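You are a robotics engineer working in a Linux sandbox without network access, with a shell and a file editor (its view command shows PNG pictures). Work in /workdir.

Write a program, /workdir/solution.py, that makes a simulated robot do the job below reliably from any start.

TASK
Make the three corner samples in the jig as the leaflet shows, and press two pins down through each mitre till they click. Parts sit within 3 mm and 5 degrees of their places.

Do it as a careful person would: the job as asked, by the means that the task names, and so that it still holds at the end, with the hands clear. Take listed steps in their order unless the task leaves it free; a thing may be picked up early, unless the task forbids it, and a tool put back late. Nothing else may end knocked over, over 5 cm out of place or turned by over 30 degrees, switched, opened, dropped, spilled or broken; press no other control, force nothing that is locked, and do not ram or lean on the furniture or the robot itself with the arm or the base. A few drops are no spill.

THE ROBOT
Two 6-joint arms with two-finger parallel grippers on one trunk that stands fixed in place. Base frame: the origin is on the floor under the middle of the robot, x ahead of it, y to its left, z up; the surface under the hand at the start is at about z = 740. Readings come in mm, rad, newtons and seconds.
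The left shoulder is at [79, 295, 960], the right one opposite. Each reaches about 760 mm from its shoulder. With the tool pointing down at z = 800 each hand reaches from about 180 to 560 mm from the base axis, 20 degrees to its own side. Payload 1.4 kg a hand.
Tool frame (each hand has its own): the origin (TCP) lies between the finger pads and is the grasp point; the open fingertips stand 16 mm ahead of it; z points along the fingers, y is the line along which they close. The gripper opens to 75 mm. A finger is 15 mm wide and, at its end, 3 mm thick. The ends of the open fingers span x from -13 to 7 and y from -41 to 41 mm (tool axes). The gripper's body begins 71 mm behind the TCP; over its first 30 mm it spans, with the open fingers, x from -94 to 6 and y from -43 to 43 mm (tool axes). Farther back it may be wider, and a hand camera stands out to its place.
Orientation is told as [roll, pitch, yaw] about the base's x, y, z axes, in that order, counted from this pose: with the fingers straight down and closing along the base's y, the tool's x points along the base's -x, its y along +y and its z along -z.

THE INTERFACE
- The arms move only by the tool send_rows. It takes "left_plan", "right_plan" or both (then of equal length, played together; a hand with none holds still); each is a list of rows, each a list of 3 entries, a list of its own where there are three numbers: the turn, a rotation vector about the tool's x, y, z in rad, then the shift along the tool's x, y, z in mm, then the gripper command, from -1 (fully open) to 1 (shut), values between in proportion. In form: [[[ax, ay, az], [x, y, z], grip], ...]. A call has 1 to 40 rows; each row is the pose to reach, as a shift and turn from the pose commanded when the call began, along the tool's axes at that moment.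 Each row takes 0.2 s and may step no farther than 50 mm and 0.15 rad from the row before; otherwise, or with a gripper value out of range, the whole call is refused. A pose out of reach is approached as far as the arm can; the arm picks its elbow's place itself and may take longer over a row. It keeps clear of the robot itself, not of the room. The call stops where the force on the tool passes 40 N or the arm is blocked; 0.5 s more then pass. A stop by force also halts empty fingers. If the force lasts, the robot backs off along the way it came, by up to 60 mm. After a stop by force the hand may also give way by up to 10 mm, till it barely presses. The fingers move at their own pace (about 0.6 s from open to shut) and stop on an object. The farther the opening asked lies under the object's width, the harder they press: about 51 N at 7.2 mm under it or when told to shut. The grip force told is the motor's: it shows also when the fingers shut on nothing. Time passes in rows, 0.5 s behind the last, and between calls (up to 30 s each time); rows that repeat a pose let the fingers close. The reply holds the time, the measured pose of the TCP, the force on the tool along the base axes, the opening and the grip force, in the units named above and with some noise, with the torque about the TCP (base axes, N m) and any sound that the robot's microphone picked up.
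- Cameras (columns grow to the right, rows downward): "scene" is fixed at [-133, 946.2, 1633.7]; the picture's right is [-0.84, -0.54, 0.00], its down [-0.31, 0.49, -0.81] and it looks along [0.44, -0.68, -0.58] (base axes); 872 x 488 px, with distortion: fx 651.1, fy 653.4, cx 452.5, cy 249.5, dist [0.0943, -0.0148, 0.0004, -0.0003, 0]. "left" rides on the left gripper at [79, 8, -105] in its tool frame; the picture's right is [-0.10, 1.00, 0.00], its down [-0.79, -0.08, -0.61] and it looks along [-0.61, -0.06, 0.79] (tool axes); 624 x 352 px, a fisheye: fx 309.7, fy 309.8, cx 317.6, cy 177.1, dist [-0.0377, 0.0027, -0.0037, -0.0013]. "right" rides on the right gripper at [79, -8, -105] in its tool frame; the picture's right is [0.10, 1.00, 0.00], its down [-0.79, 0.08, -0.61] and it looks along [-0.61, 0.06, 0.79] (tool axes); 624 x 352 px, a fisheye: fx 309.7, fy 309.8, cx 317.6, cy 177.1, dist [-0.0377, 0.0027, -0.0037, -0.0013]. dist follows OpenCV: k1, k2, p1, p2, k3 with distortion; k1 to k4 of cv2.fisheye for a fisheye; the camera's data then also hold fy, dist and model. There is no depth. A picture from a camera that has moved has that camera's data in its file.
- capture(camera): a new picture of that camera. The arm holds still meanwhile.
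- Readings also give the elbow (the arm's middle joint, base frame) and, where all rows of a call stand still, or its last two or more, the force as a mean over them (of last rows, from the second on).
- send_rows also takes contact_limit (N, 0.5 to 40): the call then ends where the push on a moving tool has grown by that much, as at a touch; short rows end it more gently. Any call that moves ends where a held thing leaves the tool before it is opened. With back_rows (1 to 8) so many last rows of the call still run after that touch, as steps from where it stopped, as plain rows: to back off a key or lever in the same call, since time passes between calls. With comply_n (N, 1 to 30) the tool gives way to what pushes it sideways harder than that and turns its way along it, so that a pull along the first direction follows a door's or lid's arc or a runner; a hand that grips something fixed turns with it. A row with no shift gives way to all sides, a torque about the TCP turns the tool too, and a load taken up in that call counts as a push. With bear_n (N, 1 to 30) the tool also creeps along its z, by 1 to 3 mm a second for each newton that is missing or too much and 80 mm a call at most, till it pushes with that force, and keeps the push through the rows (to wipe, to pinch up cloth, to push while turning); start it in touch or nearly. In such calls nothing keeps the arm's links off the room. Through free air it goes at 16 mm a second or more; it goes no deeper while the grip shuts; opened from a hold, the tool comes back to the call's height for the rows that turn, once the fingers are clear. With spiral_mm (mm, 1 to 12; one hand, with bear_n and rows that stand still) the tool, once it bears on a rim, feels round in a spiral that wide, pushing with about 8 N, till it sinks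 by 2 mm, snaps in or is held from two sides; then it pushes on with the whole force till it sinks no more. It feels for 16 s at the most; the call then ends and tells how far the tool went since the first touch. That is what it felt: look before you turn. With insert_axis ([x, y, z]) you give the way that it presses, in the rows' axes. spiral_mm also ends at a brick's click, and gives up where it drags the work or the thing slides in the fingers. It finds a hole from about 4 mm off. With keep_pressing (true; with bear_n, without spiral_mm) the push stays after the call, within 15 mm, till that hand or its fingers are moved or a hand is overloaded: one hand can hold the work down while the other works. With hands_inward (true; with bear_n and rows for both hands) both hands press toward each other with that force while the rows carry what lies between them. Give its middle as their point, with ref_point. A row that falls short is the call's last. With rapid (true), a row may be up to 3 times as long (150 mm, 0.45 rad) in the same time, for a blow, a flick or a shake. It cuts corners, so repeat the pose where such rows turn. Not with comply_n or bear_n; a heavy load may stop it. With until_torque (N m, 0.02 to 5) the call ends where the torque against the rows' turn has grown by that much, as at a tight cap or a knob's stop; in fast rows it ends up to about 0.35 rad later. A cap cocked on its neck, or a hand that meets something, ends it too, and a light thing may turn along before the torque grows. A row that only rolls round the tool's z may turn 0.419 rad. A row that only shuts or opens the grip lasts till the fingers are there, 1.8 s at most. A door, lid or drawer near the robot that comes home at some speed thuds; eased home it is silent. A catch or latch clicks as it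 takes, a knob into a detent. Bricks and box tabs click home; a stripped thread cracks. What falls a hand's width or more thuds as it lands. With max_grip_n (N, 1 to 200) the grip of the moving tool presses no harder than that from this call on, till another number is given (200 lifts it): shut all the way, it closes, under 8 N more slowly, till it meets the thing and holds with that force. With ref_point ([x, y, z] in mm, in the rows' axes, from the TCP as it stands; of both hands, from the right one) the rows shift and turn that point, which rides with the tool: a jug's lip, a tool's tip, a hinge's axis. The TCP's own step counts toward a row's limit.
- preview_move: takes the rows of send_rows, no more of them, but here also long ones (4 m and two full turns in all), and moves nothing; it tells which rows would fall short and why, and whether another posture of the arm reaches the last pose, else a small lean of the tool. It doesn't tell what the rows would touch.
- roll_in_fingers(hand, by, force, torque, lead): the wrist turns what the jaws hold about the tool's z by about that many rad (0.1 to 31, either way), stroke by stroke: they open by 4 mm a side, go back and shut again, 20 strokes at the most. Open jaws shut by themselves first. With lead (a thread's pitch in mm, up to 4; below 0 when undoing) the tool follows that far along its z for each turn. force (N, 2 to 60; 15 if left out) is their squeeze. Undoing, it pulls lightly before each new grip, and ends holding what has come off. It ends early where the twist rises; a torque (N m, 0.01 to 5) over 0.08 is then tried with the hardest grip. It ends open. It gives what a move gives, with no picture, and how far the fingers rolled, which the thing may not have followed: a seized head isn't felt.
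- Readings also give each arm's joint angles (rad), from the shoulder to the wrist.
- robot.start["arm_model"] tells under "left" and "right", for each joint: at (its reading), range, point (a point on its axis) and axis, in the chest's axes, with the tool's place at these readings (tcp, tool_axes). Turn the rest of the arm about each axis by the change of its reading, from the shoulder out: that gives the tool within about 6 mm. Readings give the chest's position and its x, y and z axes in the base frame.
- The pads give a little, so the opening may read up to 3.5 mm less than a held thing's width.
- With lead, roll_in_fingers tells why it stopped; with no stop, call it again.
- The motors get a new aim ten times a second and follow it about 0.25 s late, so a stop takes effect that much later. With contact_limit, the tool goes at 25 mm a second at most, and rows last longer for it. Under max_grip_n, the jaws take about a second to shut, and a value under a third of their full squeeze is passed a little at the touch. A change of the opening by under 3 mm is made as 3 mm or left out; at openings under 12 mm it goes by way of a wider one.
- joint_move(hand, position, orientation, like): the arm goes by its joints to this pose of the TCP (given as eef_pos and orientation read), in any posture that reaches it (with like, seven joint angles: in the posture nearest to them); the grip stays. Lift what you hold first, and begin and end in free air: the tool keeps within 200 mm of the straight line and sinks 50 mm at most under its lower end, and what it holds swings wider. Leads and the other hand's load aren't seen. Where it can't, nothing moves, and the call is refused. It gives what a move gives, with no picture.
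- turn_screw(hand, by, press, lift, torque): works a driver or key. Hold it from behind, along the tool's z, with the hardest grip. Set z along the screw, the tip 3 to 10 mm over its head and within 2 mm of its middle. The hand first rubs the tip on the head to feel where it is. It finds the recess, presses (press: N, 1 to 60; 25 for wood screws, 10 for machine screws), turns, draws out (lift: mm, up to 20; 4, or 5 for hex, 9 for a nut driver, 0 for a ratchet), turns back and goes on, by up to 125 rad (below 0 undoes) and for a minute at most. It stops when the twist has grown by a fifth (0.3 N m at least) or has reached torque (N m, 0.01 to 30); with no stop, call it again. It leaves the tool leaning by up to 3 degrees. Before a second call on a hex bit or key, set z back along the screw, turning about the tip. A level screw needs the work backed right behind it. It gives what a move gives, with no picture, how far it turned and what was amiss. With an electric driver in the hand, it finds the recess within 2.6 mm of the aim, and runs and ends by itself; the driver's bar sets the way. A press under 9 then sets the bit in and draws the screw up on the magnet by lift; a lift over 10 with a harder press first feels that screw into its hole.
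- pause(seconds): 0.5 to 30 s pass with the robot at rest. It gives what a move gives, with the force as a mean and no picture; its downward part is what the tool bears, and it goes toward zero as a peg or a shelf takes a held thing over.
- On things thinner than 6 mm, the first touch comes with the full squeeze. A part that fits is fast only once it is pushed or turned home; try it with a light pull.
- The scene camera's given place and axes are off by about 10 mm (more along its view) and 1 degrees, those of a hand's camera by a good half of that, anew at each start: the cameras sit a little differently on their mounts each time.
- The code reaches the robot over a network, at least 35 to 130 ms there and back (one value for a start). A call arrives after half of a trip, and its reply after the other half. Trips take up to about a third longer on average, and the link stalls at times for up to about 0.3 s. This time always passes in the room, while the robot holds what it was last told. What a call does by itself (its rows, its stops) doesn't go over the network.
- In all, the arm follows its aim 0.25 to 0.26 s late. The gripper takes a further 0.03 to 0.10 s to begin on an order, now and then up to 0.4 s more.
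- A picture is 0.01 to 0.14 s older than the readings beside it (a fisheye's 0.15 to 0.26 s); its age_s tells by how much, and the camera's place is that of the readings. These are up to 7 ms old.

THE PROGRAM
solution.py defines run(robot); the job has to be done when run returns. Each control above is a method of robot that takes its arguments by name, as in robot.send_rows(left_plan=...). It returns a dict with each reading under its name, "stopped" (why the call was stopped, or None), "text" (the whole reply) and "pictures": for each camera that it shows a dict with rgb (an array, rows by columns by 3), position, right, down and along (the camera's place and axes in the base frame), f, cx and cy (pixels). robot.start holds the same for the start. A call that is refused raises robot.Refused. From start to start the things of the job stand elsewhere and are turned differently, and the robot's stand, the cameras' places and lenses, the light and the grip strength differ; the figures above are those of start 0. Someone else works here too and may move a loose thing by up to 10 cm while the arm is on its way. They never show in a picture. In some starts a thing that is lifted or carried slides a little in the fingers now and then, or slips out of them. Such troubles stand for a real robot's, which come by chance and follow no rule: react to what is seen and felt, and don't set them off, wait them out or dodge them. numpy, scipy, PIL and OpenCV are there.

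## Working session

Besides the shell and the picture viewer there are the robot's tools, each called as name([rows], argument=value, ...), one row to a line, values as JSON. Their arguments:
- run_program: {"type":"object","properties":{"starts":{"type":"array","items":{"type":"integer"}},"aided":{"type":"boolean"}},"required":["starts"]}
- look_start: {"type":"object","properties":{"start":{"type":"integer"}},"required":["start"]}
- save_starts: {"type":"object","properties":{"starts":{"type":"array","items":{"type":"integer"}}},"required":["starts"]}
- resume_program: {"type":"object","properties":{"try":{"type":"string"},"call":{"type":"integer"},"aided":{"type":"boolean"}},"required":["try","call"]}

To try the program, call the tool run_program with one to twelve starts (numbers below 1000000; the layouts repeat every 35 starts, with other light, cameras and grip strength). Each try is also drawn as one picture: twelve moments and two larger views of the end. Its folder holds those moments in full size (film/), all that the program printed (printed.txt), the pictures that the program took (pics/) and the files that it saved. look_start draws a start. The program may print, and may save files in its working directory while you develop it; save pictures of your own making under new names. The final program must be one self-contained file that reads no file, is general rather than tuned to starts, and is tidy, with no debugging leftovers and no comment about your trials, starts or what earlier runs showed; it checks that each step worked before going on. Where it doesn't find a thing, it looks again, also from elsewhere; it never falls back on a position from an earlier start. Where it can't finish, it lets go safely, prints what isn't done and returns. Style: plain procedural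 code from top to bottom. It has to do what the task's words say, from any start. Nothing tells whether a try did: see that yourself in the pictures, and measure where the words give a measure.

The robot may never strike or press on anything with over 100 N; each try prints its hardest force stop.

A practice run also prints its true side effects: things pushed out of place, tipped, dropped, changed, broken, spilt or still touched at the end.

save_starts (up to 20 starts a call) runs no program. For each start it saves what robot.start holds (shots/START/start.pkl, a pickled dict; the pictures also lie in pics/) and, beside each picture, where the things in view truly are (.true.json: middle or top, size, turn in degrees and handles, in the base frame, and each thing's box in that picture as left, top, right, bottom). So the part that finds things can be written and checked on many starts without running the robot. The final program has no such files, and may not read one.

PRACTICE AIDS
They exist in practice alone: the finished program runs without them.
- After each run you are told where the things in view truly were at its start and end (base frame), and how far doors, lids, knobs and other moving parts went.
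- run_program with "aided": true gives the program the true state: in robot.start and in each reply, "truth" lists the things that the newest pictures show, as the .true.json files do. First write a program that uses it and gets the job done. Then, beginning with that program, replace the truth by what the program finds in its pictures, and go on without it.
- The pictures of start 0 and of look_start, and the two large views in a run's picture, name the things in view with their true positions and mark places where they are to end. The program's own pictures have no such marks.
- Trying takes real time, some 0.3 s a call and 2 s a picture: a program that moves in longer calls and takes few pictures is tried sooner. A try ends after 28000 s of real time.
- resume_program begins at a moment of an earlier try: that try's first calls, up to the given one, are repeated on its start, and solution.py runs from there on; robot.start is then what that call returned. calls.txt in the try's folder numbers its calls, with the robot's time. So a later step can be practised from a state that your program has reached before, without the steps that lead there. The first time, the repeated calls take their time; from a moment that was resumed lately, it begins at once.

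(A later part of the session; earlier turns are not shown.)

```bash
cd /workdir && sed -n 140,368p src/e_plan.py && cat src/g_legs.py
```

```text
def has_failed(T):
    """Tells whether the job has already gone wrong with the tool at about this pose."""
    return any(norm(offset(T, other) / np.repeat([6, 0.12], 3)) < 1 for other in S['failed'])


def true_cost(world, place, hand, T, width, least=1.0):
    """What posture and nearness to things add at this tool pose; endless if the tool cannot come, grip and go."""
    way = [joints_for(hand, shift(step) @ T) for step in place['way']] + [joints_for(hand, T @ BACK_OFF)]
    q = joints_for(hand, T)
    if q is None or any(other is None for other in way) or arm_clearance(world, hand, q) < 0:
        return np.inf
    opening = width + place['spread']
    poses = [(T @ shift((0, 0, -back)), opening) for back in (0, 15, 30, 45)] + [(T, width)]
    free = 10.0
    for tool, gap in poses + [(shift(step) @ T, width) for step in place['way']]:
        free = min(free, clearance(world, hand_solids(tool, gap)))
        if free < least:
            return np.inf
    posture = max(map(posture_cost, way + [q])) - posture_cost(inverse(hand, S[hand]['stand'] @ T))
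    return posture + (max(7 - free, 0) / 5) ** 2 + 2 * has_failed(T)


def seat_places(leg):
    """Ways to leave a leg in its seat. An upright slides down the rest of its pocket by itself. Where the arm is too
    short to hold a lying leg level, that is set askew on the near edge of its channel and tipped in."""
    if leg['kind'] == 'upright':
        return [{'pose': shift(lift * UP) @ seat(leg), 'cost': 0.05 * (lift - 20), 'spread': 9, 'floor': POCKET_RIM,
                 'way': [(0, 3, 52 - lift), (-40, 8, 58 - lift)], 'seat': True} for lift in (20, 26, 31)]
    places = []
    for tilt, extra in grid(np.radians([0, 3, 5.5, 8, 11, 14, 17, 20, 24, 28]), [0, 2]):
        x = -min(12 * tilt, 1.7) * (tilt > 0.06)
        lift = extra if x == 0 else min(5 - 1.04 * x, 40 * tilt) + extra / 2
        places.append({'pose': seat(leg) @ pose(rot_y(-tilt), (x, 0, lift)), 'spread': 9, 'tilt': tilt, 'floor': CHANNEL_RIM,
                       'cost': 12 * tilt + 70 * max(tilt - 0.15, 0) + 0.2 * extra, 'seat': True,
                       'way': [(0, 1.5, 21 - lift), (-30, 1.5, 27 - lift)]})
    return places


def start_place(leg):
    lift = 50 if leg['kind'] == 'upright' and norm((leg['pose'] - seat(leg))[:2, 3]) < 10 else 25
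    return {'pose': leg['pose'], 'cost': 0.0, 'spread': 14, 'floor': -9, 'way': [(0, 0, lift)]}


def odd_start(leg, world, itself, hand, seed, width, change):
    """A start with the seed grasp changed by: two shifts and a turn between the pads, two skews and a spread.

    Its room tells by how many mm the hand can come, grip and go, counting nearness to a joint's stop as a lack of it.
    """
    grasp = seed @ shift((change[0], 0, change[1])) @ turned_about(PAD, (0, change[2], 0))
    skew = (leg['pose'] @ grasp)[:3, :3] @ (change[3], 0, change[4])
    place = dict(start_place(leg), skew=rot_vec(skew), spread=change[5], hand=hand, grasp=grasp, width=width)
    T, (t, w, a) = tools_at(place, grasp), apply(grasp, PAD)[LEG_AXES[leg['kind']]]
    x, _, z = apply(inv(T) @ leg['pose'], grid([-0.5], [-15], np.arange(-48, 19, 2))[:, LEG_AXES[leg['kind']]]).T
    on_lip = np.min([16 - z, 6.5 - x, 0.76 * x + 0.65 * (16 - z) + 4.5], 0).max()
    on_lip -= 5.5 if grasp[0, 2] > 0.2 else 1  # a pad that comes from the front has to get well past the bevel
    inside = min(a + 44, 30 + w - a, 12 - w, w + 2) if width < 20 else min(a + 44, 14 - a, 5 - abs(t), on_lip)
    way = np.array([joints_toward(hand, tool) for tool in (T, T @ BACK_OFF, shift(place['way'][0]) @ T)])
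    room = min(3, 40 * joint_margins(way).min() - 1.6, arm_clearance(world, hand, way[0]) + 10, 3 + 2 * inside, 3 + 40 * (0.6 - norm(skew)))
    for back in (0, 12, 26, 45):
        solids = hand_solids(T @ shift((0, 0, -back)), width + place['spread'])
        room = min(room, clearance(world, solids, 3), clearance(itself, solids, 5) - 2)
    room = min(room, clearance(world, hand_solids(shift(place['way'][0]) @ T, width), 3))
    room -= 5 * has_failed(T)
    return dict(place, room=room, cost=2 + 10 * skew @ skew + 2 * (3 - room) + posture_cost(way[0]))


def odd_starts(leg, world, attempt):
    """Starts for a leg that no ordinary grasp reaches. Jaws that come askew straighten it as they shut."""
    grasps, itself, random = S['grasps'][leg['kind']], solids_of([(leg['body'], leg['pose'])]), np.random.default_rng(attempt)
    seeds = []
    for skew in np.vstack([(0, 0), random.uniform(-0.5, 0.5, (60, 2))]):
        turns = Rotation.from_rotvec((leg['pose'] @ grasps['pose'])[:, :3, :3] @ (skew[0], 0, skew[1])).as_matrix()
        costs = rough_costs(dict(start_place(leg), skew=turns, floor=-14), grasps)
        for column in np.nonzero(np.isfinite(costs))[0]:
            seeds.append((costs[column] + 8 * skew @ skew + random.exponential(4), *divmod(column, len(turns)), skew))
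    brood = []
    for _, k, g, skew in sorted(seeds, key=lambda seed: seed[0])[:400]:
        seed, change = (HANDS[k], grasps['pose'][g], grasps['width'][g]), np.r_[0, 0, 0, skew, 10 + 25 * norm(skew)]
        brood.append((odd_start(leg, world, itself, *seed, change), seed, change))
    starts = []
    for start, seed, change in sorted(brood, key=lambda member: member[0]['cost'])[:6]:
        for spread in np.geomspace(1, 0.2, 120):
            changed = change + spread * random.normal(size=6) * [3, 3, 0.08, 0.08, 0.08, 4] * (random.random(6) < 0.5)
            other = odd_start(leg, world, itself, *seed, changed)
            if other['cost'] < start['cost']:
                start, change = other, changed
        starts.append(start)
    note('  odd', len(seeds), [(s['hand'][0], s['width'], round(s['room'], 1), round(norm(vec_of(s['skew'])), 2), round(s['spread'])) for s in starts])
    return [start for start in starts if start['room'] > -0.5 - 0.4 * attempt]


def resting_places(leg, world, R):
    """Free places on the board where the leg can be set down to be gripped anew: on its square end, or as it lies."""
    standing = np.eye(3) if leg['kind'] == 'upright' else rot_x(np.pi / 2)
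    up = max([way * np.eye(3)[k] for k in LEG_AXES[leg['kind']][:2] for way in (1, -1)], key=lambda side: R[2] @ side)
    level = rot_vec(unit(np.cross(R @ up, UP)) * np.arccos(np.clip(R[2] @ up, -1, 1))) @ R
    places = []
    for R in [standing] + [level] * int(R[2] @ up > 0.5):
        height = -(leg['body']['frame'] @ R[2]).min()
        for x, y in np.vstack([grid([-120], np.arange(-240, 241, 60)), grid([-30, 50], [-245, 240])]):
            for yaw in np.radians(np.arange(0, 360, 30)):
                T = pose(rot_z(yaw) @ R, (x, y, height))
                if clearance(world, [(leg['body'], shift((0, 0, 8)) @ T)], 8) > 7:
                    places.append({'pose': T, 'cost': 0.0, 'spread': 14, 'floor': 0, 'way': [(0, 0, 25)]})
    return places


def cheapest_moves(costs, starts, goals):
    """The cheapest chain of (place, grasp, next place) from the first rows of costs to the next ones, by way of the rest."""
    ahead = np.full(len(costs), np.inf, np.float32)
    ahead[starts:starts + goals] = 0
    layers = []
    for _ in range(1 if len(costs) == starts + goals else 4):
        carry = costs + ahead[:, None]
        total = costs + carry.min(0) + MOVE_COST
        layers.append((carry, total))
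        ahead = total.min(1)
        first = ahead[:starts].copy()
        ahead[:starts], ahead[starts:starts + goals] = np.inf, 0
        if first.min() < MOVE_COST * (len(layers) + 1) + 2:
            break
    place, moves = first.argmin(), []
    for carry, total in layers[::-1]:
        if not starts <= place < starts + goals:
            grasp = total[place].argmin()
            moves.append((place, grasp, carry[:, grasp].argmin()))
            place = moves[-1][2]
    return first.min(), moves


def plan_from(leg, world, starts, rests):
    """The first of the cheapest moves from one of the starts to the seat, by way of the rests. None if none get there."""
    seats, odd = seat_places(leg), [start for start in starts if 'grasp' in start]
    grasps = S['grasps'][leg['kind']]
    grasps = {'pose': np.array([start['grasp'] for start in odd] + list(grasps['pose'])),
              'width': np.r_[[start['width'] for start in odd], grasps['width']], 'cost': np.r_[[0] * len(odd), grasps['cost']]}
    places, count = starts + seats + rests, len(grasps['cost'])
    costs = np.array([rough_costs(place, grasps) for place in places])
    for k, start in enumerate(odd):
        costs[k] = np.where(np.arange(2 * count) == HANDS.index(start['hand']) * count + k, start['cost'], np.inf)
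    columns = np.nonzero(np.isfinite(costs).sum(0) > 1)[0]
    costs, checked = costs[:, columns], set()
    while len(columns):
        total, moves = cheapest_moves(costs, len(starts), len(seats))
        unchecked = {(place, column) for a, column, b in moves for place in (a, b) if place >= len(odd)} - checked
        if total == np.inf:
            break
        if not unchecked:
            k, g = divmod(columns[moves[0][1]], count)
            return {'hand': HANDS[k], 'grasp': grasps['pose'][g], 'width': grasps['width'][g], 'from': places[moves[0][0]],
                    'to': places[moves[0][2]], 'cost': total, 'moves': len(moves)}
        for place, column in unchecked:
            k, g = divmod(columns[column], count)
            T = tools_at(places[place], grasps['pose'][g])
            costs[place, column] += true_cost(world, places[place], HANDS[k], T, grasps['width'][g]) - 0.25
        checked |= unchecked
    return None


def plan_move(leg):
    """The next move that brings the leg toward its seat: hand, grasp, width, from where and to where. None if none does."""
    world = obstacles(leg)
    move = plan_from(leg, world, [start_place(leg)], [])
    if move and move['cost'] < 2 * MOVE_COST + 2.5:
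        return move
    rests = resting_places(leg, world, leg['pose'][:3, :3])
    move = plan_from(leg, world, [start_place(leg)], rests)
    for attempt in range(4):
        starts = [] if move else odd_starts(leg, world, attempt)
        move = plan_from(leg, world, starts, rests) if starts else move
    return move


def destination(hand, wanted):
    """The wanted place if the leg, as it now sits in the fingers, can be put there; else the best other one, if any."""
    arm, leg, world = S[hand], S[hand]['holds'], obstacles()
    grasp = {'pose': inv(arm['grasp'])[None], 'width': np.array([arm['width']]), 'cost': np.zeros(1)}

    def cost(place):
        return true_cost(world, place, hand, place['pose'] @ grasp['pose'][0], arm['width'], -1.5)

    if wanted and cost(wanted) < np.inf:
        return wanted
    note('  other destination')
    places = seat_places(leg) * bool(wanted and 'seat' in wanted)
    places += [dict(place, cost=20.0) for place in resting_places(leg, world, (tool_now(hand) @ arm['grasp'])[:3, :3])]
    rough = [rough_costs(place, grasp)[HANDS.index(hand)] for place in places]
    return next((places[k] for k in np.argsort(rough) if rough[k] < np.inf and cost(places[k]) < np.inf), None)


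# ---------------------------------------------------------------- getting about

def travel(hand, q):
    """Goes to joint angles on a way that is clear of things. After a stop, the arm first regains its bearings."""
    arm = S[hand]
    if arm['stopped']:
        follow(hand, between(hand, arm['q'], raised(hand, arm['q'], 60), 20))
        rest(hand)
    went = follow(hand, route(hand, q))
    rest(hand)
    return went


def move_to(hand, T):
    q = joints_for(hand, T)
    return q is not None and travel(hand, q)


def slide_to(hand, T, step=10.0):
    path = line(hand, T, step)
    return path is not None and follow(hand, path)


def rise(hand):
    """Takes the hand up over the highest leg, while one is sought and might stand anywhere."""
    low = 150 - tool_now(hand)[2, 3]
    if low > 15 and S['seeking']:
        follow(hand, between(hand, S[hand]['q'], raised(hand, S[hand]['q'], low), 20))


def parked(hand):
    return inverse(hand, tool_pose((250, 430 * SIDE[hand], 1020), 0.5 * SIDE[hand]))


def park(hand):
    if np.abs(parked(hand) - S[hand]['q']).max() > 0.1:
        rise(hand)
        travel(hand, parked(hand))


# ---------------------------------------------------------------- handling the legs

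def fit_leg(leg, T, pictures, spread, reaches):
    """Refines a leg's pose T in located pictures; spread is its doubt along and about the board's axes."""
    others = [item for item in world_items() if item[0] is not leg['body']]
    backdrops = [seen_from(picture['pose'], others) + picture['own'] for picture in pictures]
    axes = np.kron(np.eye(2), T[:3, :3])

    def views(X):
        return [(picture, seen_from(picture['pose'], [(leg['body'], X)]) + backdrop, (0,))
                for picture, backdrop in zip(pictures, backdrops)]

    return refine(T, views, axes.T @ firmness(*spread) @ axes, reaches)


def fit_grasp(hand, picture, grasp):
    """Refines the held leg's pose in the tool's frame."""
    arm = S[hand]
    backdrop = seen_from(picture['pose'], world_items()) + seen_from(arm['mount'], hand_items(EYE, arm['gap']))
    axes = np.kron(np.eye(2), grasp[:3, :3])

    def views(X):
        return [(picture, seen_from(arm['mount'], [(arm['holds']['body'], X)]) + backdrop, (0,))]

    return refine(grasp, views, axes.T @ firmness(2, 0.4, 2, 0.01, 0.04, 0.01) @ axes, (10, 5, 3))


def still_held(hand, strained=False):
    """Tells whether the leg is still in the fingers, and measures how it sits there: it may have slid."""
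    arm = S[hand]
    if arm['gap'] < 10:
        note('  LOST', arm['gap'], extra())
        arm['holds']['last seen'], arm['holds'] = tool_now(hand)[:3, 3], None
        return False
    picture = look(hand, strained)
    fit = fit_grasp(hand, picture, arm['grasp'])
    if fit['score'] < 0.85 * arm['grasp score'] or norm(offset(fit['pose'], arm['grasp']) / np.repeat([2.5, 0.05], 3)) > 1:
        slid = [fit_grasp(hand, picture, shift((x, 0, z)) @ turned_about(PAD, (0, turn, 0)) @ arm['grasp'])
                for x, z, turn in grid([-8, 0, 8], [-4, 5], [-0.2, 0, 0.2])]
        note('  slid?', '%.2f' % fit['score'], '%.2f' % max(other['score'] for other in slid))
        fit = max([fit] + slid, key=lambda other: other['score'] + 0.06 * (other is fit))
    note('  grasp', DEV['n'], '%.2f %d' % (fit['score'], fit['due']), mm(offset(fit['pose'], arm['grasp'])))
    if fit['score'] > 0.2:
        arm['grasp'], arm['grasp score'] = fit['pose'], fit['score']
    return True


def between_pads(grasp):
    """A leg's pose in the tool's frame, once the pads have squared and centred it."""
    k = np.abs(grasp[1, :3]).argmax()
    grasp = turned_about(PAD, np.cross(grasp[:3, k] * np.sign(grasp[1, k]), (0, 1, 0))) @ grasp
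    return shift((0, -grasp[1, 3], 0)) @ grasp


def back_off(hand):
    T = tool_now(hand)
    return slide_to(hand, T @ BACK_OFF) or slide_to(hand, T @ shift((0, 0, -25)))


def pick(leg, move, fresh):
    """Grips a leg and lifts it. If it isn't there, its pose is forgotten; a fresh pose outweighs a poor close view."""
    hand, arm = move['hand'], S[move['hand']]
    arm['opening'], leg['last seen'] = move['width'] + move['from']['spread'], leg['pose'][:3, 3]
    T = tools_at(move['from'], move['grasp'])
    move_to(hand, T @ BACK_OFF)
    for _ in range(2):
        fit = fit_leg(leg, leg['pose'], [look(hand)], (3, 3, 0.3, 0.01, 0.01, 0.08), (12, 6, 3))
        note('  leg', DEV['n'], '%.2f %d' % (fit['score'], fit['due']), mm(offset(fit['pose'], leg['pose'])))
        if fit['score'] > 0.27:
            leg['pose'] = fit['pose']
        elif fit['score'] < 0.17 and not fresh:
            slide_to(hand, T @ BACK_OFF)
            leg['pose'] = None
            return False
        T = tools_at(dict(move['from'], pose=leg['pose']), move['grasp'])
        slide_to(hand, T @ shift((0, 0, -14)))
    slide_to(hand, T)
    settle(hand, T, PAD, (1.5, 1.2, 0.03), 6)
    grasp, leg['pose'] = inv(tool_now(hand)) @ leg['pose'], None
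    set_gap(hand, 0.0)
    note('  gap', arm['gap'], mm(offset(tool_now(hand), T)))
    if abs(arm['gap'] - move['width'] + 1) > 3.5:
        S['failed'].append(T)
        set_gap(hand, move['width'] + move['from']['spread'])
        back_off(hand)
        return False
    arm.update({'holds': leg, 'grasp': between_pads(grasp), 'grasp score': 0.4, 'width': move['width']})
    slide_to(hand, shift(move['from']['way'][0]) @ T)
    return still_held(hand)


def carry_to(hand, T):
    return slide_to(hand, T @ inv(S[hand]['grasp']))


def held_pose(hand):
    return tool_now(hand) @ S[hand]['grasp']


def leading(hand, point, force):
    """How far the joints' aims have to lead for a point of the tool to push with that force."""
    return board_jacobian(hand, point)[:3].T @ force / STIFFNESS * 1.13e-3


def shake(hand, point, miss, force):
    """Presses a point of the tool down lightly and urges it to all sides with a force, most of all against its miss."""
    arm = S[hand]
    sink = np.linalg.solve(board_jacobian(hand, point), [0, 0, -1, 0, 0, 0]) * [0, 1, 1, 0, 0, 0]
    middle = arm['q'] + leading(hand, point, np.r_[np.clip(-0.35 * miss[:2], -1.2, 1.2), -1.5])
    middle += friction_lead(hand, np.sign(sink) * (np.abs(sink) > 0.0007))
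    circle = [middle + leading(hand, point, [-force * np.cos(a), force * np.sin(a), 0]) for a in np.arange(9) * np.pi / 4]
    send(hand, [middle] + circle + [middle])


def hover(hand, T, point, within):
    """Brings the held leg to T, with most care for one point of it."""
    carry_to(hand, T)
    settle(hand, T @ inv(S[hand]['grasp']), apply(S[hand]['grasp'], point), (within, 1.5, 0.015), 8)


def enter_pocket(hand, place, aside):
    """Leads the held upright's foot into its pocket. Tells whether it will slide home when it is let go."""
    home, foot = seat(S[hand]['holds']), (0, 0, -50)
    hover(hand, shift((aside - 0.5, 0.5, 49)) @ home, foot, 0.8)
    carry_to(hand, shift((aside - 0.5, 0, 36)) @ home)
    for force in (1.5, 1.5, 2.5, 2.5, 0):
        miss = apply(held_pose(hand), foot) - apply(home, foot)
        note('  foot', miss, S[hand]['force'], legtruth(hand))
        if miss[2] < 39.3:
            carry_to(hand, place['pose'])
            break
        if force:
            shake(hand, apply(S[hand]['grasp'], foot), miss - (aside, 0, 0), force)
    grasp = S[hand]['grasp']
    if S[hand]['gap'] > 10 and still_held(hand, True) and norm(offset(S[hand]['grasp'], grasp) / np.repeat([5, 0.09], 3)) > 1:
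        return False
    return miss[2] < 39.3 or miss[2] < 43.2 and norm(miss[:2]) < 4


def enter_channel(hand, place, aside):
    """Lowers the held lying leg into its channel, or onto the near edge of it. Tells whether it got there."""
    foot, goal = (0, 0, -9), shift((aside / 2, 0, 0)) @ place['pose']
    lift = goal[2, 3] - seat(S[hand]['holds'])[2, 3]
    hover(hand, shift((0, 1, max(14 - lift, 4.5))) @ goal, foot, 0.6)
    note('  above', mm(offset(held_pose(hand), goal)))
    carry_to(hand, shift((0, 0.5, -1.5)) @ goal)
    for force in (1.5, 1.5, 0):
        miss = apply(held_pose(hand), foot) - apply(goal, foot)
        note('  down', 'tilt %.0f lift %.1f' % (np.degrees(place['tilt']), lift), miss, S[hand]['force'], legtruth(hand))
        if miss[2] < 2 and miss[0] < 2:
            return True
        if force:
            shake(hand, apply(S[hand]['grasp'], foot), miss, force)
    return miss[2] + lift < 11 and abs(miss[0]) < 4


def tip_in(hand):
    """Barely frees a lying leg that leans in its channel, and strokes its top upright with the nearer finger's tip."""
    arm = S[hand]
    set_gap(hand, arm['width'] + 3.7)
    note('  free', arm['gap'], legtruth(hand))
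    T, elbow = tool_now(hand), min(arm['q'][2], 0.9)
    tip = np.array([0.3 - 6.2 * np.sign(T[2, 0]), -np.sign(T[0, 1]) * arm['gap'] / 2, 16])
    for x, z in ((-9.3, 112.5), (-8.5, 120)):
        goal = apply(S['jig'], (JIG_X + x, apply(T, tip)[1], z))
        tools = [pose(rot_y(-more) @ T[:3, :3], goal) @ shift(-tip) for more in np.arange(0, 0.2, 0.015)]
        tool = next((tool for tool in tools if joints_toward(hand, tool)[2] > elbow), tools[-1])
        follow(hand, between(hand, arm['q'], joints_toward(hand, tool), 2.5))
        note('  tip', apply(T, tip) - (JIG_X, 0, 0), apply(tool_now(hand), tip) - (JIG_X, 0, 0), legtruth(hand))


def seat_guesses(leg):
    """Poses in which a leg may be left in its seat or stuck above it."""
    if leg['kind'] == 'upright':
        stuck = [seat(leg) @ turned_about((0, 0, -50), (0, tilt, 0)) for tilt in (-0.17, 0.17)]
        return [shift(lift * UP) @ seat(leg) for lift in range(0, 43, 7)] + [shift(38 * UP) @ T for T in stuck]
    return [seat(leg) @ pose(rot_y(-tilt), (x, 0, lift))
            for tilt, x, lift in ((0, 0, 0), (0.24, -1.5, 6), (0.42, -2, 5.3), (0.66, -1, 4), (-0.25, 0.4, 1.7), (0, 0, 6))]


def check_seat(leg, pictures):
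    """Looks, from more sides while that is unclear, whether the leg is all the way down in its seat, or stuck above it."""
    guesses, leg['pose'] = seat_guesses(leg), seat(leg)
    for _ in range(3):
        look_for(apply(leg['pose'], LEG_SPOTS[::20] @ LIKE_UPRIGHT[leg['kind']][:3, :3]) * (1, 1, 0) + SAMPLE_TOP * UP, 170, pictures)
        fits = [fit_leg(leg, guess, pictures, (0.3, 0.5, 0.6, 0.008, 0.015, 0.008), (5, 3)) for guess in guesses]
        home = [norm(offset(fit['pose'], guesses[0]) / [2.5, 2.5, 2.2, 0.05, 0.09, 0.05]) < 1 for fit in fits]
        yes, no = [max([fit['score'] for fit, there in zip(fits, home) if there == side], default=0) for side in (True, False)]
        note('  sits', DEV['n'], np.array([fit['score'] for fit in fits]), np.array(home) * 1, mm(offset(fits[0]['pose'], guesses[0])), legtruth(None, leg))
        if max(yes, no) > 0.3 and abs(yes - no) > 0.07:
            break
    leg['seated'] = yes > max(no - 0.03, 0.22)
    leg['pose'] = guesses[0] if leg['seated'] else max(fits, key=lambda fit: fit['score'])['pose'] if no > 0.27 else None


def put(hand, wanted):
    """Sets the held leg down at a place or, where that cannot be done, at a resting place."""
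    arm, leg, place = S[hand], S[hand]['holds'], wanted
    for attempt, aside in enumerate((0, 0, -2.5, 2.5, 0, 0)):
        place = destination(hand, place if attempt < 4 else None)
        if place is None:
            break
        for k, step in enumerate(place['way'][::-1]):
            (slide_to if k else move_to)(hand, shift(step) @ place['pose'] @ inv(arm['grasp']))
            if not still_held(hand):
                return
        if destination(hand, place) is not place:
            continue
        if 'seat' in place:
            reached = (enter_pocket if leg['kind'] == 'upright' else enter_channel)(hand, place, aside)
        else:
            hover(hand, shift(12 * UP) @ place['pose'], (0, 0, -45 * (leg['kind'] == 'upright')), 3)
            carry_to(hand, shift(-1.5 * UP) @ place['pose'])
            reached = held_pose(hand)[2, 3] < place['pose'][2, 3] + 5
        if reached:
            break
        S['failed'].append(tool_now(hand))
        ease(hand)
        carry_to(hand, shift(12 * UP) @ held_pose(hand))
    ease(hand)
    leg['pose'] = held_pose(hand)
    leg['last seen'], arm['holds'] = leg['pose'][:3, 3], None
    if place and 'tilt' in place and leg['pose'][2, 3] > seat(leg)[2, 3] + 2.5:
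        note('  lean', legtruth(hand, leg))
        tip_in(hand)
    set_gap(hand, arm['width'] + (place['spread'] if place else 14))
    note('  open', legtruth(hand, leg))
    back_off(hand)
    if place and 'seat' in place:
        check_seat(leg, [look(hand)])
    else:
        fit = fit_leg(leg, at_rest(leg['pose'], 6), [look(hand)], (3, 3, 0.5, 0.03, 0.03, 0.05), (12, 6, 3))
        note('  rests', DEV['n'], '%.2f %d' % (fit['score'], fit['due']), mm(offset(fit['pose'], leg['pose'])))
        leg['pose'] = at_rest(fit['pose']) if fit['score'] > 0.24 and 'seat' not in wanted else None


def seat_leg(leg):
    """Brings a leg to its seat, by as many moves as that takes."""
    for _ in range(8):
        fresh = leg['pose'] is None
        if fresh and leg['last seen'] is not None and norm((leg['last seen'] - seat(leg)[:3, 3])[:2]) < 45:
            check_seat(leg, [])
        if leg['pose'] is None:
            find_again(leg)
        move = None if leg['pose'] is None or leg['seated'] else plan_move(leg)
        note(leg['kind'], leg['colour'], 't %.0f' % S['reply']['clock'], move and describe(leg, move))
        if move is None:
            return
        park(OTHER[move['hand']])
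        if pick(leg, move, fresh):
            put(move['hand'], move['to'])
        if leg['seated']:
            return


def board_has_moved(change):
    """Takes in the board's new pose, told in its old frame. What lies on the table has stayed behind."""
    S['board'], S['leaflet'] = S['board'] @ change, inv(change) @ S['leaflet']
    for hand in HANDS:
        S[hand]['stand'] = S[hand]['stand'] @ change
    for leg in S['legs']:
        if leg['pose'] is not None and not on_board(leg['pose'][:3, 3]):
            leg['pose'] = inv(change) @ leg['pose']


def draw_board_near():
    """Takes the loose board by its pin strip and draws it a few centimetres nearer."""
    world, place = obstacles(), {'way': [(-40, 0, 0)], 'spread': 14}
    tools = [tool_pose((-59.7, y, 8.5), yaw, pitch) @ shift(-PAD)
             for y, yaw, pitch in grid([0, -40, 40], [np.pi / 2, -np.pi / 2], [-0.3, 0, 0.3, 0.5])]
    choices = [(true_cost(world, dict(place, way=[]), hand, T, 29) + posture_cost(joints_toward(hand, T)) + abs(T[1, 3]) / 40, hand, k)
               for hand in HANDS for k, T in enumerate(tools)]
    cost, hand, k = min(choices)
    note('draw', cost, hand, tools[k][:3, 3], tools[k][:3, 2])
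    if cost == np.inf:
        return
    arm, T = S[hand], tools[k]
    park(OTHER[hand])
    arm['opening'] = 43.0
    move_to(hand, T @ BACK_OFF)
    look(hand)
    slide_to(hand, T)
    settle(hand, T, PAD, (1.5, 1.2, 0.03), 6)
    set_gap(hand, 0.0)
    T, force, come = tool_now(hand), 4.0, 0.0
    while come < 41 and force < 30 and abs(arm['gap'] - 23.5) < 4:
        aim = joints_toward(hand, shift((-come - 3, 0, 0)) @ T) + leading(hand, PAD, (-force, 0, 0))
        if not send(hand, between(hand, arm['aim'], aim + friction_lead(hand, 0), 0.8)):
            break
        before, come = come, (apply(T, PAD) - apply(tool_now(hand), PAD))[0]
        note('  pull', force, come, mm(offset(tool_now(hand), T)), arm['force'])
        force += 1.5 * (come - before < 2) - 1.0 * (come - before > 5)
    send(hand, between(hand, arm['aim'], arm['q'] + friction_lead(hand, 0), 3))
    board_has_moved(shift((apply(tool_now(hand), PAD) - apply(T, PAD)) * (1, 1, 0)))
    set_gap(hand, 43.0)
    back_off(hand)
    rest(hand)
    for _ in range(2):
        expected = tool_now(hand)
        seen = look(hand, True)['tool']
        change = turned_about(seen[:3, 3], offset(expected, seen)[5] * UP)
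        change = shift((expected - seen)[:3, 3] * (1, 1, 0)) @ change
        note('  moved', mm(untwist(change)), S['board'][:3, 3])
        board_has_moved(change)
```

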